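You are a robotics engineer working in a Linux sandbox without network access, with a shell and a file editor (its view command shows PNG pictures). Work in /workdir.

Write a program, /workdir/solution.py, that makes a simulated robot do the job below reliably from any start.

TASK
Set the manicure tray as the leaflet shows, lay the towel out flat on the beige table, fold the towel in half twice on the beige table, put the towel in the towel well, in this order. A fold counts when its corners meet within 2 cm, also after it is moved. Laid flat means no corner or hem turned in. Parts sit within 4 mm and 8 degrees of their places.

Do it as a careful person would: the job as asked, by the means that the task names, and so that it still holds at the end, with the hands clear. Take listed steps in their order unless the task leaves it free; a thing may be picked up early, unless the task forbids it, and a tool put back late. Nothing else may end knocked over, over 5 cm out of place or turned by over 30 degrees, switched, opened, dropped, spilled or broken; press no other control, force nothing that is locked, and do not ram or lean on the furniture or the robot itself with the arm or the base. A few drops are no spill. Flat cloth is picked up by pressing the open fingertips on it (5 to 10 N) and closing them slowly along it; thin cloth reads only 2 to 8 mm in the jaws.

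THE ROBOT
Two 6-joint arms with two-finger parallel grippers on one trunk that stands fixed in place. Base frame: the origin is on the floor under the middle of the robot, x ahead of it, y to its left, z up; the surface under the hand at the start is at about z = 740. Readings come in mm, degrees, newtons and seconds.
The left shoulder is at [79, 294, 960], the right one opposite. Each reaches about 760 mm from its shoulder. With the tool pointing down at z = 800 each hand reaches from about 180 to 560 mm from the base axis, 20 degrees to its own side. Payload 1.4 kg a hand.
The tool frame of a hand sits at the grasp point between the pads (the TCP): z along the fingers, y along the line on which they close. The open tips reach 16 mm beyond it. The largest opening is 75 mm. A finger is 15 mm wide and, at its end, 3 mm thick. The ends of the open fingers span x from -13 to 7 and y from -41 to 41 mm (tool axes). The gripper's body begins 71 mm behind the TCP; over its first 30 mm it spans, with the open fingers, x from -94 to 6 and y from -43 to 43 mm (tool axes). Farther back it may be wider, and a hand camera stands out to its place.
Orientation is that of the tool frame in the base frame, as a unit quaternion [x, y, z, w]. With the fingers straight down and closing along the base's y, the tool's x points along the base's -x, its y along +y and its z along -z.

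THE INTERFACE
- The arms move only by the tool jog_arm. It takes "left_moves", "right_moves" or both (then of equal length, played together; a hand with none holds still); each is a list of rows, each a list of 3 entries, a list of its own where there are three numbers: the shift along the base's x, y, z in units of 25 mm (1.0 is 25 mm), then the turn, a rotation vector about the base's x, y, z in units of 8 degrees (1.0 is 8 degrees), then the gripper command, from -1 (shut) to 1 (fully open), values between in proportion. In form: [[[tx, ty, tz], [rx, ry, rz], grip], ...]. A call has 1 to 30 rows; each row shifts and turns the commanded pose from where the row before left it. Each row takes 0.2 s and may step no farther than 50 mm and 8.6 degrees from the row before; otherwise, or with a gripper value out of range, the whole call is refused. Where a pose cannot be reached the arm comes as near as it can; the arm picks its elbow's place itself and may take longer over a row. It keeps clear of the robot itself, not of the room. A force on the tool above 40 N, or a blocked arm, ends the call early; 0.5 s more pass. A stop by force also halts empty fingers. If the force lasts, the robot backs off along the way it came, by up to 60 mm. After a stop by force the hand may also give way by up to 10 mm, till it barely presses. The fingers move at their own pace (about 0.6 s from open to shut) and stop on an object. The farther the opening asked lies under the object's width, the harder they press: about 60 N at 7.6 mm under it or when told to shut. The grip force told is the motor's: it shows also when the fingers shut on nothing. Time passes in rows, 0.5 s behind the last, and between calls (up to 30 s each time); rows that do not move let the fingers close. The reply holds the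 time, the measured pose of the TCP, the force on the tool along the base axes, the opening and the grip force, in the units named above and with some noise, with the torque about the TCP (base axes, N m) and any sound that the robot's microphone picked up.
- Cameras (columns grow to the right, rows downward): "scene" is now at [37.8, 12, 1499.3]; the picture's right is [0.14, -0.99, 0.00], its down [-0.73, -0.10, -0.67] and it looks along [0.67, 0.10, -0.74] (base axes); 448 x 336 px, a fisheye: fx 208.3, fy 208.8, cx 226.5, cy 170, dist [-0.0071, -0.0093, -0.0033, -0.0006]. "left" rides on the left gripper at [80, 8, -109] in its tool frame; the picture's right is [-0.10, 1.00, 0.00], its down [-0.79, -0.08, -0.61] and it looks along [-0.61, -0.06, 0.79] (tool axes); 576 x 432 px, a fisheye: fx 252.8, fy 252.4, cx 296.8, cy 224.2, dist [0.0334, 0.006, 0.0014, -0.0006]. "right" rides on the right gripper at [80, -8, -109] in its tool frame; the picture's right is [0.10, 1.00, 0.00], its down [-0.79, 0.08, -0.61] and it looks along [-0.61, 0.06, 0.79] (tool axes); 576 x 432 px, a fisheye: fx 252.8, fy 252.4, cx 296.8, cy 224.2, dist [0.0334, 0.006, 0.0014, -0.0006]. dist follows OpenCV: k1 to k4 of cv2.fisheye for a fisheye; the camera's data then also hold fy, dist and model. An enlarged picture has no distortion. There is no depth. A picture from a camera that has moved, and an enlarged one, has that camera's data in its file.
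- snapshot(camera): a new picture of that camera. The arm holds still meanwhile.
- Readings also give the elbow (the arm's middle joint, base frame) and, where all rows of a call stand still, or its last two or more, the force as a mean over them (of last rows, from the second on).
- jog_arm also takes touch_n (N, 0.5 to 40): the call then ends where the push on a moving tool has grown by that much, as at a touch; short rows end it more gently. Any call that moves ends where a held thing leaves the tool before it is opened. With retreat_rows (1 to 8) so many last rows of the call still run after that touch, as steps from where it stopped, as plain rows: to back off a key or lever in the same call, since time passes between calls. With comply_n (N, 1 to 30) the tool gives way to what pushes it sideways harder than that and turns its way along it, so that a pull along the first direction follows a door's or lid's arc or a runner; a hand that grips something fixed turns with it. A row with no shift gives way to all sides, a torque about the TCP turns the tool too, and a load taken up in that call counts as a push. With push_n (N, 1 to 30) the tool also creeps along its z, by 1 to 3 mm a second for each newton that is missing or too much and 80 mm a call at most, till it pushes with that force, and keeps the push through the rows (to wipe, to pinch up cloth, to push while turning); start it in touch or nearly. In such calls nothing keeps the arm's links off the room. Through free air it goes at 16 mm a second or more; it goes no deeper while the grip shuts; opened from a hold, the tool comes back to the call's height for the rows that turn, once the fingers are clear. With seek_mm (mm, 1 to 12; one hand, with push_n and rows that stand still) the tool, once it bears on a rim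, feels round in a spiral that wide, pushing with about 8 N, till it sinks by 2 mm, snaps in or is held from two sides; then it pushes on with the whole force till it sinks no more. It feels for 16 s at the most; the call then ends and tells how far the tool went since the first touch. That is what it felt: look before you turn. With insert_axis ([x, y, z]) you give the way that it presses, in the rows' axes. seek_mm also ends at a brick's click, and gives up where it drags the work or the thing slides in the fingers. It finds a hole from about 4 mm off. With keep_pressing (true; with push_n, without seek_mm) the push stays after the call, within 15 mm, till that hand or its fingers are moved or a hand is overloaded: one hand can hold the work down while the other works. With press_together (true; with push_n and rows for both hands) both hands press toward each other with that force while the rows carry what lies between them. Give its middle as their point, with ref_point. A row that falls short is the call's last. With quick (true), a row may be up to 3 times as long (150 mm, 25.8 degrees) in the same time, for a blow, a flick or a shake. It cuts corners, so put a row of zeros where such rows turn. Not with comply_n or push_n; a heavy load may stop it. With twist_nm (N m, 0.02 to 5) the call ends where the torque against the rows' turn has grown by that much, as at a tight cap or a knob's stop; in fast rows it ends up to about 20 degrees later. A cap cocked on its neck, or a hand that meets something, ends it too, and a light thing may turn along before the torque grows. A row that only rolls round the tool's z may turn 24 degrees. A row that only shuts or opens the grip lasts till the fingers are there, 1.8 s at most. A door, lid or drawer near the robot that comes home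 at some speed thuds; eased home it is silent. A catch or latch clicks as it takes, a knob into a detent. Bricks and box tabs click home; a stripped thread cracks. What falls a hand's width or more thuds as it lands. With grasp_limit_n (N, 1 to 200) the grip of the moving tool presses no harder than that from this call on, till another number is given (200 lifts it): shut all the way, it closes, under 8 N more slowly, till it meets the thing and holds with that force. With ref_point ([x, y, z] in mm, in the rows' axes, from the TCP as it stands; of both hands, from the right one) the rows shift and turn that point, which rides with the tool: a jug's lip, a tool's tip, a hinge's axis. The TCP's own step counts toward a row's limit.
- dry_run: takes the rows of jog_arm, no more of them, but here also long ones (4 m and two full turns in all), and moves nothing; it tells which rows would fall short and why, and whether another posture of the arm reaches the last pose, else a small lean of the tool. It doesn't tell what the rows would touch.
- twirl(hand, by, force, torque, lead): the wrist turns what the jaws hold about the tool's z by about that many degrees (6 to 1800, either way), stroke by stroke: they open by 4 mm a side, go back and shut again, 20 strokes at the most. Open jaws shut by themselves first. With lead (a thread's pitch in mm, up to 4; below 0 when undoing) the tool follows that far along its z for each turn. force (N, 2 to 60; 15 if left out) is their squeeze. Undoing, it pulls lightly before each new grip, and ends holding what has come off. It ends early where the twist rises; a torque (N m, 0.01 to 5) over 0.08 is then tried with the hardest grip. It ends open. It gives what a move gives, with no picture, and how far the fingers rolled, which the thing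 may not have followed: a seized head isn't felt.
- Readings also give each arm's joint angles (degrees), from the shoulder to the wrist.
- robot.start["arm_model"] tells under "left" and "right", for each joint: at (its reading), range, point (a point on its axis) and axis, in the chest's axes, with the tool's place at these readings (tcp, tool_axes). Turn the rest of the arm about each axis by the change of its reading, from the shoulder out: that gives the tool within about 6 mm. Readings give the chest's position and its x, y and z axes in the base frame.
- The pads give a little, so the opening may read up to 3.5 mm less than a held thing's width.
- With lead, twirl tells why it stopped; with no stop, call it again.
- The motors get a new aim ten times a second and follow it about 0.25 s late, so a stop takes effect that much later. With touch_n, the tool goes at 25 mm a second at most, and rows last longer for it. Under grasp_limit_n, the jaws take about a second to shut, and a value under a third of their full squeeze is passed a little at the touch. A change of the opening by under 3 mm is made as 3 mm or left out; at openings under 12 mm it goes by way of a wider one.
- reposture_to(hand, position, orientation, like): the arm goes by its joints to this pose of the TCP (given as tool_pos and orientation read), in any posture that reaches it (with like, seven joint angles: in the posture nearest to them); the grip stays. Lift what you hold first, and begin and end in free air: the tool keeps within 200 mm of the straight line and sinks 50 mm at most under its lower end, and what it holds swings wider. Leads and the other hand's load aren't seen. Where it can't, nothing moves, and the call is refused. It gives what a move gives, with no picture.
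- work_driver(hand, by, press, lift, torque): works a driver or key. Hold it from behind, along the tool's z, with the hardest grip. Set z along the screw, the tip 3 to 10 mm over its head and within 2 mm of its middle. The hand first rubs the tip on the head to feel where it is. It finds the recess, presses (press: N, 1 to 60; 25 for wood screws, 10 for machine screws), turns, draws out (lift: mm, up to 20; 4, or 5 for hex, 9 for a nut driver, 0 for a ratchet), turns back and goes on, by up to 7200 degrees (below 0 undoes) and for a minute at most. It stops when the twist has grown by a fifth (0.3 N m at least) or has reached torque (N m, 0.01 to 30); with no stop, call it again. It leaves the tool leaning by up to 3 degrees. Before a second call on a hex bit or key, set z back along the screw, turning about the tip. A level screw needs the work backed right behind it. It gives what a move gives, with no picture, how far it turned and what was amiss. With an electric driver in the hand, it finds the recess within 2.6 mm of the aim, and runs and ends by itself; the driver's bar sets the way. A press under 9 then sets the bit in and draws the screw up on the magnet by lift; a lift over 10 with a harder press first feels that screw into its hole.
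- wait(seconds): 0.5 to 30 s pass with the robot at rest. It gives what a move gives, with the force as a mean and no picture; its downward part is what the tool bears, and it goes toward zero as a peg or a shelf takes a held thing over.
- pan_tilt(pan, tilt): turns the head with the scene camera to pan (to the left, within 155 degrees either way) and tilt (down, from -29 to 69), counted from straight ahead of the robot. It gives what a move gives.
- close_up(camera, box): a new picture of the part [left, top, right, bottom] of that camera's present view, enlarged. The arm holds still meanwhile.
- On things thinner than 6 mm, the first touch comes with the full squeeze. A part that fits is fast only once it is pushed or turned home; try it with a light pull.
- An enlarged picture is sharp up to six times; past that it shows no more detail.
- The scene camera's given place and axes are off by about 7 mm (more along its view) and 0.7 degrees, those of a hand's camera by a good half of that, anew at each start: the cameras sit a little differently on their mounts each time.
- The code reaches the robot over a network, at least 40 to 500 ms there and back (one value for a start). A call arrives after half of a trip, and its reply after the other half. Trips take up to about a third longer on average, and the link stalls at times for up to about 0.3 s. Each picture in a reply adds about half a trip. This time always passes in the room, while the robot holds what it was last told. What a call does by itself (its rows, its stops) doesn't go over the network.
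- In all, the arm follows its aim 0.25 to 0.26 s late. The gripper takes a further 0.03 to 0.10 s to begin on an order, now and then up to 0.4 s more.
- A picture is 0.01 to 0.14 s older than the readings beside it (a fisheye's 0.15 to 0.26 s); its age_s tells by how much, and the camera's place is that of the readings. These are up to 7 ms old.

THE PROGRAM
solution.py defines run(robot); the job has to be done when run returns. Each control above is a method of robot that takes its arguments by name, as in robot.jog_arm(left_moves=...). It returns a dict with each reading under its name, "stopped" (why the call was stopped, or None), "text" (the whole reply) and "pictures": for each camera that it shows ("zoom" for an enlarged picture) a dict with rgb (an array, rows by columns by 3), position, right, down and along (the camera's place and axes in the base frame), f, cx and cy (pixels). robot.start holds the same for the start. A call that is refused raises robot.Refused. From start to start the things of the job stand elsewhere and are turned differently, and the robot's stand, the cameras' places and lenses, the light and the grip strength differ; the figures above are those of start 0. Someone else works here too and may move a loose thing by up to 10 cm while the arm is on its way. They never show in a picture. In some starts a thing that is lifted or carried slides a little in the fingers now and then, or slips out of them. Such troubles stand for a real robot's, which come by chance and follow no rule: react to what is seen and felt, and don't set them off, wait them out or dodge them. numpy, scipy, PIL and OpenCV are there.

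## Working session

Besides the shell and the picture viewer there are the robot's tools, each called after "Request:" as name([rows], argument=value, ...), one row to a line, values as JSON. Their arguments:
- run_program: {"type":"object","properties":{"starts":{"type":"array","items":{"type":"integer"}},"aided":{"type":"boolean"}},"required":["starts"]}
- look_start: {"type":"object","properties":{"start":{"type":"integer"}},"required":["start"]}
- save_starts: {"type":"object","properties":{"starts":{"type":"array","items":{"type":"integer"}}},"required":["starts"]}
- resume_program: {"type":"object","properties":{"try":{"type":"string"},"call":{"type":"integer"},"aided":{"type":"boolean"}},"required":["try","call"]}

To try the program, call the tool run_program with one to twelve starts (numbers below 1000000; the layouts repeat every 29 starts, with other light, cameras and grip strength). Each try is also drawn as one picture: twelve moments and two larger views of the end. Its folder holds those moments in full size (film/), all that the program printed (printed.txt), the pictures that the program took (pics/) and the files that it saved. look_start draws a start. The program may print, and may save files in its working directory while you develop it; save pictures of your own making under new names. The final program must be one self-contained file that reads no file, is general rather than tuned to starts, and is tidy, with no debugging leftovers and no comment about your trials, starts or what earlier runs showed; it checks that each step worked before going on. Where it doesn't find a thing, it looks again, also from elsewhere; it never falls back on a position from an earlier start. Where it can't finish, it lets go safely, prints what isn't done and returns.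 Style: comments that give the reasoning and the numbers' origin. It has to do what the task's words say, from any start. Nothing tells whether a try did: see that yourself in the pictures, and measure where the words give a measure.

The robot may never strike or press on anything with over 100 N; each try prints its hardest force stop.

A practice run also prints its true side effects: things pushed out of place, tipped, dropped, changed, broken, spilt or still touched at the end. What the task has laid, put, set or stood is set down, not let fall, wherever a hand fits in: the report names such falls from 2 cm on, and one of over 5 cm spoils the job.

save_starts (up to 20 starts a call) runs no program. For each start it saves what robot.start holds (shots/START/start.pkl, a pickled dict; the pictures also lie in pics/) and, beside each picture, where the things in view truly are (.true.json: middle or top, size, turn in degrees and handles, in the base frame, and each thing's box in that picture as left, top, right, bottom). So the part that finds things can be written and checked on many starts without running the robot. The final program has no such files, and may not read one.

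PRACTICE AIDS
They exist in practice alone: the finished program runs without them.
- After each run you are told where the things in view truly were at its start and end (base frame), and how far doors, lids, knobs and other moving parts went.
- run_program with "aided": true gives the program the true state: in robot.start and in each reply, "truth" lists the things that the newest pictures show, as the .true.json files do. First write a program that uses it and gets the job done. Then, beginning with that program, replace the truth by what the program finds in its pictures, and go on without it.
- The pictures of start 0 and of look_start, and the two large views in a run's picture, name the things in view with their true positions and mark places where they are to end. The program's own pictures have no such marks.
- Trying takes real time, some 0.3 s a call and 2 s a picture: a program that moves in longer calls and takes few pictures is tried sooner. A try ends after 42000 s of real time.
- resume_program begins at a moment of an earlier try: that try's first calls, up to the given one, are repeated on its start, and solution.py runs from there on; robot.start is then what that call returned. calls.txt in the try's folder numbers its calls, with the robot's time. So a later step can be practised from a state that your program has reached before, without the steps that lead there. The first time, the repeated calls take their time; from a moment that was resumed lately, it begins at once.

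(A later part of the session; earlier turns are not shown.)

```bash
cd /workdir && cat src/g_rig.py src/d_tray.py src/c_edges.py
```

```text
def tray_pose(place):
    """Axes and origin of the tray from its x, y and turn."""
    return rz(place[2]), np.array([place[0], place[1], TABLE_Z])


def fit_tray(view, place, filled=(), search=0.0):
    R, p = tray_pose(place)
    fit = TrayFit(view, view.R.T @ R, view.R.T @ (p - view.p), filled)
    return (fit.search(search) if search else fit).refine()


def tray_place(fit):
    """The x, y and turn of the tray that a fit stands for."""
    R, p = fit.view.R @ fit.R, fit.view.p + fit.view.R @ fit.t
    return np.array([p[0], p[1], math.degrees(math.atan2(R[1, 0], R[0, 0]))])


class Plan:
    """A picture redrawn from straight above, true for things at height z."""

    def __init__(self, view, low, high, z, mm=1.0):
        self.low, self.mm = np.array(low, float), mm
        x, y = np.meshgrid(np.arange(low[0], high[0], mm), np.arange(low[1], high[1], mm))
        self.xy = np.dstack([x, y])
        px = view.project(np.dstack([x, y, np.full_like(x, z)]))
        self.seen = view.inside(px)
        self.rgb = cv2.remap(view.rgb, px.astype(np.float32), None, cv2.INTER_LINEAR)

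    def to_mm(self, px):
        return self.low + np.asarray(px, float) * self.mm

    def to_px(self, xy):
        return (np.asarray(xy, float)[..., :2] - self.low) / self.mm


class Rig:
    """Both arms and the head camera, brought to one frame by pictures of the tray."""

    def __init__(self, robot):
        self.robot = robot
        self.arms = {hand: Arm(robot, hand) for hand in SIDE}
        self.head_fix = np.zeros(3), np.eye(3)
        self.tray = None
        self.wide = None
        self.room = Room(self.arms)
        self.front = self.side = None

    def rest_joints(self, hand):
        """Raised and drawn back, where the arm hides nothing from the head camera."""
        return np.array([0.0, -45.0, 5.0, -35.0, 0.0, 0.0])

    def _head_view(self, pic):
        view = View(pic)
        view.p, view.R = view.p + view.R @ self.head_fix[0], view.R @ self.head_fix[1]
        return view

    def overview(self):
        self.wide = self._head_view(self.robot.snapshot(camera="scene")["pictures"]["scene"])
        return self.wide

    def close_view(self, points, border=4):
        box = box_around(self.wide, points, border, 74)
        return self._head_view(self.robot.close_up(camera="scene", box=box)["pictures"]["zoom"])

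    def table_colour(self):
        """Log colour of the bare table: the commonest colour in front of the robot."""
        plan = Plan(self.wide, (270, -600), (600, 400), TABLE_Z, 6.0)
        colours = log_colour(plan.rgb[plan.seen])
        chroma = colours[:, :2] - colours[:, 1:]
        near = np.linalg.norm(chroma[::10, None] - chroma[None], axis=2) < 0.05
        return np.median(colours[near[near.sum(1).argmax()]], 0)

    def tray_corners(self, place=None):
        R, p = tray_pose(self.tray if place is None else place)
        return np.array([[a * TRAY_HALF[0], b * TRAY_HALF[1], TRAY_TOP]
                         for a, b in ((-1, -1), (1, -1), (1, 1), (-1, 1))]) @ R.T + p

    def find_tray(self, filled=()):
        """Finds the tray anywhere on the table from the head; returns its fit."""
        self.overview()
        plan = Plan(self.wide, (150, -500), (800, 450), TABLE_Z + TRAY_TOP, 4.0)
        c = log_colour(plan.rgb) - self.table_colour()
        # Wood is 0.33 warmer than the table; everything else here is cooler or far redder.
        wood = (np.abs(warmth(c) - 0.42) < 0.25) & (np.abs(c[..., 0] - c[..., 1] - 0.15) < 0.2)
        wood = wood.astype(np.float32)
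        grid = np.dstack(np.meshgrid(np.arange(-55, 56), np.arange(-55, 56))) * plan.mm
        best = -1e9
        for turn in range(0, 180, 3):
            beyond = (np.abs(grid @ rz(turn)[:2, :2]) - TRAY_HALF).max(2)
            score = cv2.filter2D(wood, -1, (beyond < 0) - 1.0 * ((beyond > 4) & (beyond < 24)))
            if score.max() > best:
                best = score.max()
                place = np.r_[plan.to_mm(np.unravel_index(score.argmax(), score.shape)[::-1]), turn]
        view = self.close_view(self.tray_corners(place))
        fits = [fit_tray(view, place + [0, 0, flip + d], filled).refine((14, 9, 6, 4, 3, 2, 2))
                for flip in (0, 180) for d in (-3, 0, 3)]
        fit = max(fits, key=lambda f: f.count)
        if fit.share < 0.55 or fit.count < 180:
            raise Trouble("the tray is not in view")
        return fit

    def find_table(self):
        """Finds the table's front and left edges, and with them the wall and the window sill.

        The wall stands 15 mm behind the left edge; the sill juts out by 50 mm."""
        view = self.close_view(np.array([[150.0, 100.0, TABLE_Z], [150.0, 620.0, TABLE_Z], [750.0, 620.0, TABLE_Z]]))
        plan = Plan(view, (100, 100), (760, 680), TABLE_Z, 2.0)
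        c = cv2.GaussianBlur(log_colour(plan.rgb), (0, 0), 0.8) - self.table_colour()
        # Wall and floor are grey, which is 0.3 cooler than the table; the table's rim is darker wood.
        top = (np.abs(warmth(c)) < 0.16) & (np.abs(c[..., 0] - c[..., 1]) < 0.1) & (c.mean(2) > -1.2) & plan.seen
        count, labels, stats, _ = cv2.connectedComponentsWithStats(cv2.morphologyEx(top.astype(np.uint8), cv2.MORPH_OPEN, np.ones((5, 5))))
        if count < 2:
            raise Trouble("the table is not in view")
        top = labels == 1 + stats[1:, cv2.CC_STAT_AREA].argmax()
        x, y = plan.xy[..., 0], plan.xy[..., 1]
        lefts, fronts = np.where(top, y, 0).max(0), np.where(top, x, 999).min(1)
        side = np.median(lefts[(x[0] > 300) & (x[0] < 700)])
        self.front = float(np.percentile(fronts[(y[:, 0] > 150) & (y[:, 0] < side - 20)], 35)) + 4
        self.side = float(np.percentile(lefts[(x[0] > self.front + 30) & (x[0] < 650)], 25)) - 4
        self.room.solids["wall"] = upright_box([-600, self.side + 12, 0], [1500, self.side + 500, 2500])
        self.room.solids["sill"] = upright_box([-600, self.side - 38, 985], [self.front + 200, self.side + 500, 1035])

    def set_tray(self, place):
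        self.tray = place
        R, p = tray_pose(place)
        self.room.solids["tray"] = Solid(p, R, np.r_[TRAY_HALF, TRAY_TOP])

    def survey_poses(self, hand):
        """Varied poses, well above everything, from which the hand camera sees the tray."""
        rng, side, found = np.random.default_rng(0), SIDE[hand], []
        for _ in range(900):
            p = np.array([rng.uniform(230, 480), self.tray[1] + side * rng.uniform(-40, 260), rng.uniform(915, 960)])
            heading = math.degrees(math.atan2(p[1] - 300 * side, p[0] - 60))
            R = tool_R(heading, rng.uniform(-15, 30), rng.uniform(-20, 20)) @ rz(rng.uniform(-90, 90))
            mount_p, mount_R = self.arms[hand].mount
            eye = p + R @ mount_p
            seen = (self.tray_corners() - eye) @ R @ mount_R
            # In the camera's axes the gripper hides what lies below the picture's middle.
            across, down = np.degrees(np.arctan2(seen[:, :2], seen[:, 2:])).T
            if (reach_margin(hand, p, R) > 6 and eye[2] > 960 and max(eye[1], p[1], (p - R @ TCP_FROM_WRIST)[1]) < 300 and np.abs(across).max() < 62
                    and down.min() > -52 and down.mean() < -8):
                found.append(inverse(hand, p, R))
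        found = [q for q, gap in zip(found, self.room.gaps(self.arms[hand], found, 75.0) if found else ()) if gap > 35]
        if len(found) < 12:
            raise Trouble("the tray cannot be seen from the %s hand" % hand)
        found, chosen = np.array(found), [0]
        scaled = found / found.std(0)
        while len(chosen) < 12:
            chosen.append(int(np.linalg.norm(scaled[:, None] - scaled[chosen], axis=2).min(1).argmax()))
        tour, left = [self.arms[hand].joints()], [found[i] for i in chosen]
        while left:
            tour.append(left.pop(int(np.argmin([np.linalg.norm(q - tour[-1]) for q in left]))))
        return tour[1:]

    def _solve(self, samples):
        """Least squares for the tray's place and both arms' corrections."""
        hands, n = list(SIDE), len(CORRECTION_START)

        def misfit(x):
            tray_R, tray_p = tray_pose(x[:3])
            out = [(x[:3] - self.tray) / [15.0, 15.0, 1.5]]
            fixes = {hand: x[3 + i * n:3 + (i + 1) * n] for i, hand in enumerate(hands)}
            feet = {hand: footing(hand, fixes[hand]) for hand in hands}
            out += [(fix - CORRECTION_START) / CORRECTION_SPREAD for fix in fixes.values()]
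            for hand, q, lean, fit_R, fit_t in samples:
                p, R = forward(hand, corrected_joints(q, lean, fixes[hand]))
                foot_R, foot_t = feet[hand]
                p, R = foot_R @ p + foot_t, foot_R @ R
                mount_p, mount_R = self.arms[hand].camera_in_tool(fixes[hand])
                seen_R = tray_R @ fit_R.T @ mount_R.T
                seen_p = tray_p - tray_R @ fit_R.T @ fit_t - seen_R @ mount_p
                # One picture tells the tool's pose to about 0.6 mm and 0.12 degrees.
                turn = seen_R @ R.T
                out += [(p - seen_p) / 0.6, np.degrees((turn - turn.T)[[2, 0, 1], [1, 2, 0]] / 2) / 0.12]
            return np.concatenate(out)

        start = np.concatenate([self.tray] + [self.arms[hand].fix for hand in hands])
        result = optimize.least_squares(misfit, start, loss="soft_l1", f_scale=2.0, max_nfev=25, x_scale="jac")
        self.tray = result.x[:3]
        for i, hand in enumerate(hands):
            self.arms[hand].set_fix(result.x[3 + i * n:3 + (i + 1) * n])
        return 0.6 * np.linalg.norm(result.fun[3 + 2 * n:].reshape(-1, 6)[:, :3], axis=1)

    def _fix_head(self, fit):
        """Shifts and turns the head camera on its mount so that it sees the tray where it is."""
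        view = fit.view
        R, p = tray_pose(self.tray)
        given_R, given_t = view.R.T @ R, view.R.T @ (p - view.p)
        turn = rotvec(fit.R @ given_R.T)
        seen = np.r_[fit.t - rot(turn) @ given_t, turn]
        # The mount is off by about 7 mm and 0.7 degrees; edges err together, hence the 0.1.
        prior = np.diag([1 / 7.0 ** 2] * 3 + [1 / 0.012 ** 2] * 3)
        d = np.linalg.solve(0.1 * fit.info + prior, 0.1 * fit.info @ seen)
        shift, turn = -rot(d[3:]).T @ d[:3], rot(d[3:]).T
        self.head_fix = self.head_fix[0] + self.head_fix[1] @ shift, self.head_fix[1] @ turn

    def go_rest(self, hand):
        self.room.travel(self.arms[hand], self.rest_joints(hand), step=45.0)

    def calibrate(self):
        self.robot.pan_tilt(pan=0, tilt=60)
        for hand in SIDE:
            self.go_rest(hand)
        for _ in range(3):
            before = self.tray = tray_place(self.find_tray())
            samples = []
            for hand, arm in self.arms.items():
                for q in self.survey_poses(hand):
                    try:
                        self.room.travel(arm, q)
                    except Trouble:
                        continue
                    arm.jaws(75, rows=2)
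                    fit = fit_tray(arm.look(), before, search=7.0)
                    if fit.share > 0.65 and fit.count > 170:
                        samples.append((hand, arm.q, arm.lean, fit.R, fit.t))
                self.go_rest(hand)
            fit = self.find_tray()
            moved = np.abs(wrap(tray_place(fit) - before)) > [3.0, 3.0, 0.7]
            enough = all(sum(s[0] == hand for s in samples) >= 6 for hand in SIDE)
            if enough and not moved.any():
                misses = self._solve(samples)
                self.samples = samples
                self._fix_head(fit)
                print("DBG calib", len(samples), np.round(misses, 1), self.tray, before)
                self.overview()
                self.set_tray(self.tray)
                self.find_table()
                return
        raise Trouble("the cameras could not be set against the tray")


# The tray in its own axes (origin on the table under its middle, the holes
# toward +y), measured in rectified close-ups: x, y, half width, half length
# (None for a round hole). Which part goes where is the leaflet's "from above".
TRAY_HALF = np.array([115.0, 155.0])
TRAY_TOP, TRAY_FLOOR = 24.0, 6.0
WELL_CENTRE, WELL_HALF = np.array([0.0, -62.0]), np.array([109.0, 87.0])
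HOLES = {
    "lotion": (-82.0, 122.0, 19.0, None), "cleanser": (-18.0, 122.0, 16.0, None),
    "block": (38.0, 122.0, 13.7, 13.7), "file": (90.0, 122.0, 9.2, 3.2),
    "cup": (-76.0, 60.0, 24.5, None), "jar": (-10.0, 60.0, 21.0, None),
    "pot": (46.0, 60.0, 14.8, None), "pusher": (94.0, 60.0, 7.0, None)}


def outline(x, y, a, b, gap=4.0):
    """Points on a circle or a rectangle, with their outward directions."""
    if b is None:
        t = np.linspace(0, 2 * np.pi, int(2 * np.pi * a / gap) + 6, endpoint=False)
        n = np.stack([np.cos(t), np.sin(t)], 1)
        return np.array([x, y]) + a * n, n
    pts, out = [], []
    for nx, ny in ((1, 0), (-1, 0), (0, 1), (0, -1)):
        half = b if nx else a
        k = int(2 * half / gap) + 1
        s = (np.arange(k) + 0.5) / k * 2 * (half - 1) - (half - 1)
        pts.append(np.array([x + nx * a, y + ny * b]) + s[:, None] * [abs(ny), abs(nx)])
        out.append(np.tile([nx, ny], (k, 1)))
    return np.vstack(pts), np.vstack(out).astype(float)


def tray_edges(eye, filled=()):
    """Edge points of the tray seen from eye (tray axes), outward directions, and
    whether each is on the outside (wood against table) or a rim (dark against lit)."""
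    shapes = [outline(*h) for name, h in HOLES.items() if name not in filled]
    shapes.append(outline(*WELL_CENTRE, *WELL_HALF, gap=8.0))
    rims = sum(len(p) for p, _ in shapes)
    shapes.append(outline(0.0, 0.0, *TRAY_HALF, gap=8.0))
    p, n = np.vstack([p for p, _ in shapes]), np.vstack([n for _, n in shapes])
    outside = np.arange(len(p)) >= rims
    wall_in_view = outside & (((eye[:2] - p) * n).sum(1) > 0)
    return np.c_[p, np.where(wall_in_view, 0.0, TRAY_TOP)], np.c_[n, np.zeros(len(n))], outside


def warmth(log_rgb):
    return log_rgb[..., 0] - log_rgb[..., 2]


class TrayFit:
    """Pose of the tray in a camera's axes (X = R @ P + t), fitted to its edges."""

    def __init__(self, view, R, t, filled=()):
        self.view, self.R, self.t, self.filled = view, R, t, filled
        self.image = cv2.GaussianBlur(log_colour(view.rgb), (0, 0), 0.6)
        top = np.array([[x, y, TRAY_TOP] for x in range(-100, 101, 10) for y in (-110, -60, -10, 92)])
        px = view.pixels(top @ R.T + t)
        colours = sample(self.image, px[view.inside(px)]) if view.inside(px).any() else np.zeros((1, 3))
        self.wood = np.percentile(warmth(colours), 70)
        self.share, self.count, self.info, self.rms = 0.0, 0, np.zeros((6, 6)), 9.0

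    def _edges(self):
        P, N, outside = tray_edges(-self.R.T @ self.t, self.filled)
        X = P @ self.R.T + self.t
        px, n = edge_normals(self.view, X, np.cross(N, UP) @ self.R.T, N @ self.R.T)
        ok = self.view.inside(px, 4) & (X[:, 2] > 0.45 * np.linalg.norm(X, axis=1))
        return P[ok], X[ok], px[ok], n[ok], outside[ok]

    def _scores(self, px, n, outside, reach, width=2):
        s, c = profiles(self.image, px, n, reach + width * 0.5 + 0.5)
        inner, outer = c[:, :-2 * width], c[:, 2 * width:]
        d = outer - inner
        wood_in = warmth(inner) > self.wood - 0.27
        wood_out = warmth(outer) > self.wood - 0.27
        lit = outer.mean(2) > 3.6
        # Steps of plain brightness: those of its logarithm peak on an edge's dark side.
        light = np.exp(c.mean(2))
        step = (light[:, 2 * width:] - light[:, :-2 * width]) / light.mean(1, keepdims=True)
        rim = step * (wood_in & wood_out & lit)
        side = np.minimum(-1.5 * warmth(d), 1.0) * (wood_in & lit & (np.abs(outer[..., 1] - outer[..., 0] + 0.1) < 0.25))
        return s[width:-width], np.where(outside[:, None], side, rim), wood_in | wood_out

    def search(self, degrees):
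        """Coarse start: try turns of the camera, which is what the arm's readings miss most."""
        P, X, px, n, outside = self._edges()
        if len(P) < 30:
            return self
        blur = cv2.GaussianBlur(self.image, (0, 0), 2.0 * self.view.f[0] / 250)
        wood = cv2.erode((warmth(self.image) > self.wood - 0.45).astype(np.float32), np.ones((5, 5)))
        maps = [blur.mean(2), -1.5 * warmth(blur)]
        grad = [np.dstack([cv2.Sobel(m, cv2.CV_32F, 1, 0), cv2.Sobel(m, cv2.CV_32F, 0, 1)]) for m in maps]
        grad[0] *= wood[..., None]
        steps = np.arange(-degrees, degrees + 0.1, 0.75)
        best = -1e9
        for roll in np.arange(-degrees, degrees + 0.1, 2.0):
            turns = np.array([rz(roll) @ rx(a) @ ry(b) for a in steps for b in steps])
            q = self.view.pixels(np.einsum("kij,nj->kni", turns, X[::2]))
            g = np.where(outside[::2, None], sample(grad[1], q), sample(grad[0], q))
            score = (np.clip((g * n[::2]).sum(2), -0.1, 0.4) * self.view.inside(q)).sum(1)
            if score.max() > best:
                best, turn = score.max(), turns[score.argmax()]
        self.R, self.t = turn @ self.R, turn @ self.t
        return self

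    def refine(self, reaches=(9, 6, 4, 3, 2, 2)):
        # The prior is weak (30 mm, 6 degrees); it only holds what the edges leave open.
        prior = np.diag([1 / 30.0 ** 2] * 3 + [1 / 0.1 ** 2] * 3)
        moved = np.zeros(6)
        for reach in reaches:
            P, X, px, n, outside = self._edges()
            if len(P) < 30:
                return self
            s, score, woody = self._scores(px, n, outside, reach)
            off, strength = best_peaks(s, score * np.exp(-0.3 * (s / reach) ** 2))
            ok = strength > 0.07
            if ok.sum() < 25:
                return self
            J = pose_jacobian(self.view, X, n, np.zeros(3))
            w = np.clip(strength[ok] / 0.25, 0, 1) * np.where(outside[ok], 0.5, 1.0)
            d, H, e = robust_step(J[ok], off[ok], w, prior, moved, max(1.0, reach / 2))
            moved += d
            self.R, self.t = rot(d[3:]) @ self.R, rot(d[3:]) @ self.t + d[:3]
        good = np.abs(e) < 1.0
        self.count, self.info = int(good.sum()), H
        self.share = self.count / max(1, woody.any(1).sum())
        self.rms = float(np.sqrt(np.mean(e[good] ** 2))) if good.any() else 9.0
        self.found = (P[ok], px[ok] + off[ok, None] * n[ok], n[ok], e, outside[ok])
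        return self


def log_colour(rgb):
    """In log colour a change of light or of colour cast is only an offset."""
    return np.log(np.asarray(rgb, np.float32) + 6.0)


def sample(image, px):
    px = np.asarray(px, np.float32)
    flat = px.reshape(-1, 2)
    pad = -len(flat) % 256                     # cv2.remap takes no very long rows
    grid = np.vstack([flat, np.zeros((pad, 2), np.float32)]).reshape(-1, 256, 2)
    out = cv2.remap(image, grid, None, cv2.INTER_LINEAR, borderMode=cv2.BORDER_REPLICATE)
    return out.reshape(len(flat) + pad, -1)[:len(flat)].reshape(px.shape[:-1] + image.shape[2:])


def edge_normals(view, X, along, out):
    """Pixels and outward unit normals of edge points (all in the camera's axes)."""
    px = view.pixels(X)
    t = view.pixels(X + 0.3 * along) - px
    n = np.stack([t[:, 1], -t[:, 0]], 1)
    n /= np.linalg.norm(n, axis=1, keepdims=True) + 1e-9
    side = ((view.pixels(X + 0.3 * out) - px) * n).sum(1)
    return px, n * np.where(side < 0, -1, 1)[:, None]


def profiles(image, px, n, reach, step=0.5):
    """Colour along each normal, averaged over three lines side by side."""
    s = np.arange(-reach, reach + 0.01, step)
    t = np.stack([-n[:, 1], n[:, 0]], 1)
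    line = px[:, None] + s[None, :, None] * n[:, None]
    return s, sum(sample(image, line + k * t[:, None]) for k in (-1.0, 0.0, 1.0)) / 3


def best_peaks(s, score):
    """Place (finer than a step) and height of each row's highest inner peak."""
    peak = (score[:, 1:-1] >= score[:, :-2]) & (score[:, 1:-1] > score[:, 2:])
    k = np.where(peak, score[:, 1:-1], -1).argmax(1) + 1
    i = np.arange(len(k))
    a, b, c = score[i, k - 1], score[i, k], score[i, k + 1]
    shift = np.clip(0.5 * (a - c) / np.minimum(a - 2 * b + c, -1e-9), -0.5, 0.5)
    return s[k] + shift * (s[1] - s[0]), np.where(peak[i, k - 1], b, 0.0)


def robust_step(J, r, w, prior_info, prior_off, scale):
    """Gauss-Newton step with Cauchy weights, so that stray edges count little."""
    d = np.zeros(J.shape[1])
    for k in range(6):
        e = r - J @ d
        c = scale * (2.0 if k < 2 else 1.0)
        ww = w / (1 + (e / c) ** 2) ** 2
        H = J.T @ (J * ww[:, None])
        d = np.linalg.solve(H + prior_info, J.T @ (ww * r) - prior_info @ prior_off)
    return d, H, r - J @ d


def pose_jacobian(view, X, n, centre):
    """Change of the edges along their normals for a small shift and a turn about centre."""
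    px = view.pixels(X)
    g = np.stack([((view.pixels(X + 0.05 * e) - px) * n).sum(1) / 0.05 for e in np.eye(3)], 1)
    return np.hstack([g, np.cross(X - centre, g)])
```

```bash
cd /workdir && cat src/m_cloth.py src/n_towel.py
```

```text
CLOTH_Z = TABLE_Z + 4.0                         # the top of one layer
LAYER = 3.0                                     # one layer's thickness under a finger
HOLD = np.array([0.0, 0.0, 13.0])               # where pinched cloth leaves the fingers (tool axes)


def at(xy, z):
    return np.array([xy[0], xy[1], z], float)


def direction(v):
    return math.degrees(math.atan2(v[1], v[0]))


def left_of(v):
    return np.array([-v[1], v[0]])


def closing_along(way):
    """A cost for tool axes that do not stand level and close along this way."""
    return lambda R: (0.03 * math.degrees(math.asin(R[2, 1])) ** 2 + 0.01 * math.degrees(math.acos(np.clip(-R[2, 2], -1, 1))) ** 2
                      + 0.01 * wrap(direction(R[:, 1]) - direction(way), 180) ** 2)


def nearness(gaps):
    """Cost of coming near things; under 6 mm it outweighs all else."""
    return 0.04 * np.clip(25 - gaps, 0, None) ** 2 + 1000 * (gaps < 6)


def strain(arm, joints):
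    """Cost of coming near the joints' limits."""
    return 0.15 * np.clip(10 - np.array([arm.margin(q) for q in joints]), 0, None) ** 2


class Pinch:
    """Where the hand stands as it closes on cloth.

    On a heap (no layers given) both fingers close on xy. At a hem the inner finger
    pins the layers at xy while the outer one sweeps along the table and pushes them up."""

    def __init__(self, xy, inward, yaw, pitch, opening, layers):
        self.xy, self.inward, self.opening, self.layers = np.array(xy[:2]), inward, opening, layers
        self.R, self.edge, self.cost = tool_R(yaw, pitch), np.clip(0.6 * pitch - 3, -9, 6), 0.0

    def pose(self, width):
        width = max(width, 5.0 + 2 * LAYER * self.layers)
        turn = rot(np.cross(self.inward, UP) * math.asin(LAYER * self.layers / width))
        middle = at(self.xy, TABLE_Z + LAYER * max(self.layers, 1)) - turn @ self.inward * width / 2 * (self.layers > 0)
        return middle - turn @ self.R @ [self.edge, 0, TIP], turn @ self.R

    def hover(self):
        p, R = self.pose(self.opening)
        return p + 45 * UP, R


class Carriage:
    """The postures in which an arm can hold cloth at each point of a way, and the best run through them."""

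    def __init__(self, room, arm, points, last):
        self.layers = [(np.array([arm.joints()]), np.array([arm.pose()[1]]), None, None)]
        for point in points:
            options = [tool_R(arm.heading(point), pitch, roll) @ rz(spin) for pitch in (-20, -10, 0, 12, 25, 38, 50, 62, 75, 90)
                       for roll in (-30, -15, 0, 15, 30) for spin in range(-108, 109, 18)]
            options = [(arm.inverse(point - R @ HOLD, R), R) for R in options]
            options = [(q, R) for q, R in options if arm.margin(q) > 3]
            if not options:
                raise Trouble("the cloth cannot be carried so far")
            joints, axes = map(np.array, zip(*options))
            gaps, shapes = room.gaps_to_things(arm, joints, 10.0)
            self.layers.append((joints, axes, shapes, strain(arm, joints) + nearness(gaps)))
        if last is not None:
            self.layers[-1][3][:] += [last(R) for R in axes]

    def choose(self, others=None):
        """Picks tool axes that change little and keep clear of the other arm's shapes."""
        best, backs = np.zeros(1), []
        for k, (joints, axes, shapes, cost) in enumerate(self.layers[1:]):
            cos = (np.einsum("aij,bij->ab", axes, self.layers[k][1]) - 1) / 2
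            total = (best + 0.004 * np.degrees(np.arccos(np.clip(cos, -1, 1))) ** 2
                     + 0.001 * spatial.distance.cdist(joints, self.layers[k][0], "sqeuclidean"))
            best = total.min(1) + cost + (nearness(gaps_between(shapes, others[k])) if others else 0)
            backs.append(total.argmin(1))
        k, self.axes, self.shapes = best.argmin(), [], []
        for (_, axes, (centres, radii), _), back in zip(self.layers[:0:-1], backs[::-1]):
            self.axes.insert(0, axes[k])
            self.shapes.insert(0, (centres[k], radii))
            k = back[k]
        return best.min() < 1000


class ClothHands:
    """Pinching, carrying and letting go of cloth with one hand or both."""

    def __init__(self, rig):
        self.rig, self.room = rig, rig.room

    def pinches(self, arm, xy, inward, opening, layers=0, give=40):
        """The ways to pinch at xy, closing within give degrees of inward, the best first."""
        found = []
        for off in range(-give, give + 1, 10):
            way = rz(off) @ at(inward, 0)
            for sense in (-90, 90):
                for pitch in (-30, -20, -10, 0, 10, 20, 30, 40, 50):
                    pinch = Pinch(xy, way, direction(way) + sense, pitch, opening, layers)
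                    joints = [arm.inverse(*pose) for pose in (pinch.hover(), pinch.pose(opening), pinch.pose(10.0))]
                    if min(arm.margin(q) for q in joints) > 2:
                        pinch.cost = 16 * (off / max(give, 1)) ** 2 + 0.012 * pitch ** 2 * (1.5 if pitch < 0 else 1)
                        found.append((pinch, joints))
        for k, width in enumerate((opening, opening, 10.0) if found else ()):
            joints = [f[1][k] for f in found]
            for (pinch, _), cost in zip(found, nearness(self.room.gaps(arm, joints, width)) + strain(arm, joints)):
                pinch.cost += cost / 3
        return sorted((pinch for pinch, _ in found if pinch.cost < 300), key=lambda pinch: pinch.cost)

    def take(self, arm, xy, inward, opening, layers=0, give=40):
        """Pinches the cloth; jaws that stay empty try once more, wider and deeper."""
        for more in (0.0, 9.0):
            ways = self.pinches(arm, xy + inward * more * (layers > 0), inward, min(opening + more, 75.0), layers, give)
            for pinch in ways[:1] + ways[2::4][:3]:
                try:
                    route = self.room.route(arm, arm.inverse(*pinch.hover()), max(arm.opening, pinch.opening))
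                except Trouble:
                    continue
                arm.swing(route, pinch.opening)
                break
            else:
                raise Trouble("the %s hand cannot get at the cloth" % arm.hand)
            if self.pinch(arm, pinch) > EMPTY + 0.5:
                return pinch
            self.let_go({arm: np.zeros(2)}, 30.0)
        raise Trouble("the %s hand got no cloth" % arm.hand)

    def pinch(self, arm, pinch, force=6.0):
        """Presses the open tips on the cloth and closes them slowly; returns what the jaws read."""
        p, R = pinch.pose(pinch.opening)
        arm.through([(p + 12 * UP, R)], step=12.0)
        arm.settle(p + 12 * UP, R, mm=1.5, tries=2)
        way = arm.commands(arm.solve(line([arm.pose(), (p, R)], 4.0)))
        push = arm.pressing([0, 0, -force])
        widths = list(np.arange(pinch.opening - 4, 4, -4.0)) + [0.0] * 3
        closing = arm.commands(arm.solve([pinch.pose(mm) for mm in widths]), arm.inverse(p, R))
        try:
            drive({arm: (way + [way[-1] + push * k for k in (0.5, 1, 1)] + [q + push for q in closing],
                         [grip_for(mm) for mm in [pinch.opening] * (3 + len(way)) + widths])}, grasp_limit_n=200)
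        except Trouble:
            if arm.opening >= EMPTY:
                raise
        return arm.opening

    def holding(self, arm):
        p, R = arm.pose()
        return p + R @ HOLD

    def carry(self, ways, step=20.0, last=None, still=2):
        """Takes the held cloth through points, {arm: points}, the hands in step with each other."""
        starts = {arm: self.holding(arm) for arm in ways}
        points = {arm: np.vstack([starts[arm], way]) for arm, way in ways.items()}
        length = np.max([np.linalg.norm(np.diff(p, axis=0), axis=1) for p in points.values()], 0)
        marks = np.concatenate([[0.0]] + [k + np.linspace(0, 1, int(mm / 110) + 2)[1:] for k, mm in enumerate(length)])
        points = {arm: np.array([np.interp(marks, np.arange(len(p)), c) for c in p.T]).T for arm, p in points.items()}
        runs = [Carriage(self.room, arm, points[arm][1:], last and last[arm]) for arm in ways]
        if len(runs) == 1:
            clear = runs[0].choose([self.room.other_arm(*ways)] * len(marks))
        else:
            # Each arm in turn makes the best of where the other has chosen to be.
            runs[1].choose()
            for k in range(4):
                clear = runs[k % 2].choose(runs[1 - k % 2].shapes)
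        if not clear:
            raise Trouble("no clear way to carry the cloth")
        axes = {arm: [arm.pose()[1]] + run.axes for arm, run in zip(ways, runs)}
        rows = np.max([[max(mm / step, deg / 6.0, 0.5) for mm, deg in map(pose_gap, list(zip(points[arm], axes[arm]))[:-1],
                                                                       list(zip(points[arm], axes[arm]))[1:])] for arm in ways], 0)
        ends = np.r_[0, np.cumsum(rows)]
        # Speed rises over the first three rows and falls over the last three, so that the cloth swings little.
        count = int(ends[-1]) + 4
        speed = np.minimum(1, np.minimum(np.arange(count) + 1, count - np.arange(count)) / 4)
        times = np.interp(np.cumsum(speed) / speed.sum() * ends[-1], ends, np.arange(len(ends)))
        plans = {}
        for arm in ways:
            keys = list(zip(points[arm], axes[arm]))
            poses = [between(keys[k], keys[k + 1], t - k) for t in times for k in [min(int(t), len(keys) - 2)]]
            commands = arm.commands(arm.solve([(p - R @ HOLD, R) for p, R in poses]))
            plans[arm] = commands + commands[-1:] * still, [arm.grip] * (count + still)
        drive(plans)
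        if min(arm.opening for arm in ways) < EMPTY:
            raise Trouble("the cloth slipped out")

    def let_go(self, ways, opening=50.0, wipe=30.0):
        """Opens with the inner finger at rest, then wipes the hem outward and rises; {arm: outward}."""
        plans = {}
        for arm, outward in ways.items():
            p, R = arm.pose()
            out = at(outward, 0)
            spread = (opening - arm.opening) / 2 * abs(R[:, 1] @ out)
            offsets = [out * spread * t for t in (0.2, 0.5, 0.8, 1, 1)] + [out * (spread + wipe * t) + 8 * UP for t in (0, 0.33, 0.66, 1)]
            offsets += [offsets[-1] + mm * UP for mm in (10, 25, 45)]
            joints = [arm.joints()]
            for d in offsets:
                # Where a thing or a joint's limit is in the way, the hand only rises.
                here = arm.forward(joints[-1])[0]
                for q in (arm.inverse(p + d, R), arm.inverse(at(here, p[2] + d[2]), R), joints[-1]):
                    if arm.margin(q) > 0 and self.room.gaps(arm, [q], opening)[0] > 4:
                        break
                joints.append(q)
            widths = arm.opening + (opening - arm.opening) * np.minimum(1, np.arange(1, len(joints)) / 3.5)
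            plans[arm] = arm.commands(joints[1:]), [grip_for(mm) for mm in widths]
        drive(plans)


TOWEL_LONG, TOWEL_SHORT = 335.0, 240.0
AHEAD, LEFT = np.array([1.0, 0.0]), np.array([0.0, 1.0])
DEPTH, INSET = 40.0, 15.0                       # a corner is pinned this far behind its hem and from its side


class Outline:
    """The towel's outline on the table, in mm, with its pointed places."""

    def __init__(self, points):
        self.points = points                    # 1 mm apart, anticlockwise
        self.area = abs(cv2.contourArea(points.astype(np.float32)))
        self.middle = points.mean(0)

    def angles(self, span):
        """The inner angle at each point between the points span mm before and after it."""
        back, on = np.roll(self.points, span, 0) - self.points, np.roll(self.points, -span, 0) - self.points
        return np.degrees(np.arctan2(on[:, 0] * back[:, 1] - on[:, 1] * back[:, 0], (on * back).sum(1))) % 360

    def tips(self):
        sharp = self.angles(6) + self.angles(10) + self.angles(18)
        least = sharp == ndimage.minimum_filter1d(sharp, 41, mode="wrap")
        return [Tip(self, k) for k in np.nonzero(least & (self.angles(10) < 140))[0]]

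    def farthest(self, xy):
        return Tip(self, np.linalg.norm(self.points - xy, axis=1).argmax())

    def stretch(self, first, last):
        """The points from one index on to another."""
        return self.points[np.arange(first, first + (last - first) % len(self.points) + 1) % len(self.points)]

    def rectangle(self):
        """Middle, the axis nearest to the base's x, and the sizes along and across it."""
        middle, sizes, turn = cv2.minAreaRect(self.points.astype(np.float32))
        swap = abs(wrap(turn, 180)) > 45
        return np.array(middle), rz(wrap(turn, 90))[:2, 0], np.array(sizes[::-1] if swap else sizes)


class Tip:
    """A pointed place on an outline. It is crisp if two straight hems meet there squarely."""

    def __init__(self, outline, index):
        self.index, self.xy = index, outline.points[index]
        before, after = outline.stretch(index - 45, index - 8), outline.stretch(index + 8, index + 45)
        self.inward = unit(unit(before[20] - self.xy) + unit(after[-21] - self.xy))
        if self.inward @ left_of(after[0] - before[-1]) < 0:
            self.inward = -self.inward
        ways = unit(before[:10].mean(0) - before[-10:].mean(0)), unit(after[-10:].mean(0) - after[:10].mean(0))
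        self.angle = math.degrees(math.acos(np.clip(ways[0] @ ways[1], -1, 1)))
        blunt = max(abs((self.xy - side.mean(0)) @ left_of(way)) for side, way in zip((before, after), ways))
        self.crisp = abs(self.angle - 90) < 17 and blunt < 5


class Towel:
    def __init__(self, rig):
        self.rig, self.hands = rig, ClothHands(rig)
        self.left, self.right = rig.arms["left"], rig.arms["right"]

    def purple(self, rgb):
        c = log_colour(rgb) - self.rig.table_colour()
        return np.minimum(c[..., 2] - c[..., 1], 3 * (c[..., 0] - c[..., 1]) + 0.3)

    def look(self):
        rig = self.rig
        for hand in SIDE:
            rig.go_rest(hand)
        plan = Plan(rig.overview(), (100, -700), (950, 640), CLOTH_Z, 4.0)
        rough = self._largest(plan, 0.3)
        low, high = rough.min(0) - 25, rough.max(0) + 25
        view = rig.close_view(np.array([[x, y, CLOTH_Z] for x in (low[0], high[0]) for y in (low[1], high[1])]), 0)
        self.plan = Plan(view, low, high, CLOTH_Z - 1, 0.7)
        ring = self._largest(self.plan, None)
        along = np.r_[0, np.cumsum(np.linalg.norm(np.diff(np.vstack([ring, ring[:1]]), axis=0), axis=1))]
        s = np.arange(0, along[-1], 1.0)
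        return Outline(np.array([np.interp(s, along[:-1], c, period=along[-1]) for c in ring.T]).T)

    def _largest(self, plan, level):
        score = cv2.GaussianBlur(self.purple(plan.rgb) * plan.seen, (0, 0), 0.8)
        if level is None:
            level = 0.5 * np.median(score[score > 0.3])
        rings = cv2.findContours((score > level).astype(np.uint8), cv2.RETR_EXTERNAL, cv2.CHAIN_APPROX_NONE)[0]
        ring = max(rings, key=cv2.contourArea, default=None)
        if ring is None or cv2.contourArea(ring) * plan.mm ** 2 < 4000:
            raise Trouble("the towel is not in view")
        ring = ring[:, 0] if cv2.contourArea(ring, oriented=True) > 0 else ring[::-1, 0]
        return ndimage.gaussian_filter1d(plan.to_mm(ring), 1.2, axis=0, mode="wrap")

    def home(self):
        """Where the near right corner of the flat towel belongs: between the tray and the table's edge."""
        tray = self.rig.tray_corners()[:, 1].max()
        return np.array([max(self.rig.front + 32, 240), tray + np.clip((self.rig.side - tray - TOWEL_SHORT) * 0.45, 15, 40)])

    def reach(self, y, radius):
        """How far ahead the right hand gets at y, within this radius of its shoulder."""
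        return 60.0 + math.sqrt(max(radius ** 2 - (y + 300.0) ** 2, 0.0))

    def is_flat(self, outline):
        sizes = np.sort(outline.rectangle()[2])
        return (sum(tip.crisp for tip in outline.tips()) == 4 and outline.area > 0.9 * sizes.prod()
                and (sizes > [TOWEL_SHORT - 10, TOWEL_LONG - 14]).all() and outline.area > 0.93 * TOWEL_LONG * TOWEL_SHORT)

    def near_edge(self, outline):
        """The right and left end of a short hem that faces the robot, or None."""
        found, tips = [], [tip for tip in outline.tips() if tip.angle < 125]
        for right in tips:
            for left in tips:
                span, hem = left.xy - right.xy, outline.stretch(left.index, right.index)
                length = np.linalg.norm(span)
                if 175 < length < TOWEL_SHORT + 22 and span[1] > 0.35 * length and len(hem) < length + 70:
                    bow = np.abs((hem - right.xy) @ left_of(span / length)).max()
                    found.append((bow + abs(length - TOWEL_SHORT) / 2 + 15 * (2 - right.crisp - left.crisp), right, left))
        return min(found, key=lambda f: f[0])[1:] if found and min(f[0] for f in found) < 85 else None

    def take_tip(self, arm, tip, give=40):
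        """A bunched corner is pinched from both sides, 28 mm behind its point."""
        return self.hands.take(arm, tip.xy + 28 * tip.inward, left_of(tip.inward), 48.0, 0, give)

    def take_edge(self, right, left):
        along = unit(left.xy - right.xy)
        inward = -left_of(along)
        for arm, tip, side in ((self.left, left, -along), (self.right, right, along)):
            if tip.crisp:
                self.hands.take(arm, tip.xy + DEPTH * inward + INSET * side, inward, DEPTH + 14, 1, 30)
            else:
                self.take_tip(arm, tip, 70)
        return TOWEL_SHORT - 2 * INSET - 2 - 10 * (2 - right.crisp - left.crisp)

    def carry_edge(self, span, way, step, settle=False, down=False):
        """Both hands, span apart, take the held hem through points given as (ahead of home, height)."""
        middle = self.home() + LEFT * TOWEL_SHORT / 2
        ways = {arm: [at(middle + [x, SIDE[arm.hand] * span / 2], TABLE_Z + z) for x, z in way] for arm in (self.right, self.left)}
        self.hands.carry(ways, step, {arm: closing_along(AHEAD) for arm in ways} if down else None, 5 if settle else 2)

    def lift(self, height=60.0):
        return {arm: [self.hands.holding(arm) + height * UP] for arm in (self.right, self.left) if arm.grip < -0.9}

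    def draw_out(self, outline):
        """Hangs the towel from one point and lays it toward the robot: its farthest corner trails."""
        arm, home = self.left, self.home()
        tips = sorted(outline.tips() + [outline.farthest(outline.middle)], key=lambda tip: -np.linalg.norm(tip.xy - outline.middle))
        if self.last == "draw_out":
            tips.insert(0, outline.farthest(home))
        tip = next((tip for tip in tips[:3] if self.hands.pinches(arm, tip.xy + 28 * tip.inward, left_of(tip.inward), 48.0)), None)
        if tip is None:
            self.hands.take(arm, outline.middle, LEFT, 60.0, 0, 90)
        else:
            self.take_tip(arm, tip)
        start, far = self.hands.holding(arm), np.array([min(home[0] + 520, 765), home[1] + 130])
        self.hands.carry({arm: [start + 60 * UP, at((start[:2] + far) / 2, 1080), at(far, 1160)]}, 28, still=4)
        end = home + [20, 25]
        self.hands.carry({arm: [at(far + (end - far) * 0.33, 1050), at(end + [25, 10], 775), at(end, 752)]}, 22, {arm: closing_along(LEFT)})
        self.hands.let_go({arm: -AHEAD}, 40.0, 12.0)

    def lay_diagonal(self, near, far):
        """Held by two opposite corners, the towel hangs in two peaks; these are laid out to the left."""
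        self.take_tip(self.right, near, 70)
        self.take_tip(self.left, far)
        first = self.home() + [20, 22]
        out = min(185.0, math.sqrt(730 ** 2 - (first[0] - 60) ** 2) - 300 - first[1], self.rig.side - 50 - first[1])
        ends = {self.right: first, self.left: first + 352 * AHEAD}
        self.hands.carry({arm: way + [at(ends[arm] + out * LEFT, 965)] for arm, way in self.lift().items()}, 22, still=3)
        self.hands.carry({arm: [at(xy, 795), at(xy, 754)] for arm, xy in ends.items()}, 16, {arm: closing_along(LEFT) for arm in ends})
        self.hands.let_go({self.right: -AHEAD, self.left: AHEAD}, 40.0, 12.0)

    def lay_toward(self, right, left):
        """Hangs the towel from a short hem and lays it toward the robot."""
        span, home, hang = self.take_edge(right, left), self.home(), TOWEL_LONG - DEPTH
        far = min(TOWEL_LONG + 35, self.reach(home[1] + INSET, 735) - home[0])
        self.hands.carry(self.lift(), 22)
        self.carry_edge(span, [(far / 2, hang + 35), (far, hang + 35)], 24, settle=True)
        self.carry_edge(span, [(far - 50, hang - 15), (DEPTH + 15, 22), (DEPTH, 10)], 16, down=True)
        self.hands.let_go({self.right: -AHEAD, self.left: -AHEAD})

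    def turn_over(self, right, left):
        """Hangs the towel from a short hem and lays it away from the robot: the free hem comes to lie near."""
        span, home, hang = self.take_edge(right, left), self.home(), TOWEL_LONG - DEPTH
        self.hands.carry(self.lift(), 22)
        self.carry_edge(span, [(0, hang + 45)], 24, settle=True)
        far, end = (min(hang, self.reach(home[1] + INSET, radius) - home[0]) for radius in (730, 675))
        self.carry_edge(span, [(50, hang - 15), (far, hang + 35 - far), (end, 16)], 16, down=True)
        self.hands.let_go({self.right: AHEAD, self.left: AHEAD}, 40.0, 0.0)

    def spread(self):
        """Looks and takes the step that the towel's outline allows, till it lies flat."""
        self.last = None
        for _ in range(16):
            outline = self.look()
            if self.is_flat(outline):
                return outline
            edge, near = self.near_edge(outline), outline.farthest(outline.farthest(self.home()).xy)
            far = outline.farthest(near.xy)
            try:
                if edge and edge[0].crisp and edge[1].crisp and self.last != "lay_toward":
                    step, args = self.lay_toward, edge
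                elif edge and self.last in ("lay_diagonal", "lay_toward"):
                    step, args = self.turn_over, edge
                elif self.last == "draw_out" and np.linalg.norm(far.xy - near.xy) > 370:
                    step, args = self.lay_diagonal, (near, far)
                else:
                    step, args = self.draw_out, (outline,)
                step(*args)
                self.last = step.__name__
            except Trouble as trouble:
                self.last = None
                self.put_down(trouble)
        raise Trouble("the towel would not lie flat")

    def put_down(self, trouble):
        """After a mishap: lowers what is still held on to the table, and lets go."""
        print("Towel:", trouble)
        held = [arm for arm in (self.right, self.left) if arm.grip < 0 and arm.opening >= EMPTY]
        for arm in (self.right, self.left):
            if arm not in held and arm.pose()[0][2] < 850:
                self.hands.let_go({arm: np.zeros(2)}, 40.0)
        if held and max(self.hands.holding(arm)[2] for arm in held) > TABLE_Z + 40:
            for arm in (self.right, self.left):
                if arm not in held:
                    self.rig.go_rest(arm.hand)
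            ends = {self.right: self.home() + [30, 25], self.left: self.home() + [130, 160]}
            self.hands.carry({arm: [at(ends[arm], max(self.hands.holding(arm)[2], 800)), at(ends[arm], 765)] for arm in held}, 20)
        if held:
            self.hands.let_go({arm: np.zeros(2) for arm in held}, 40.0)
```

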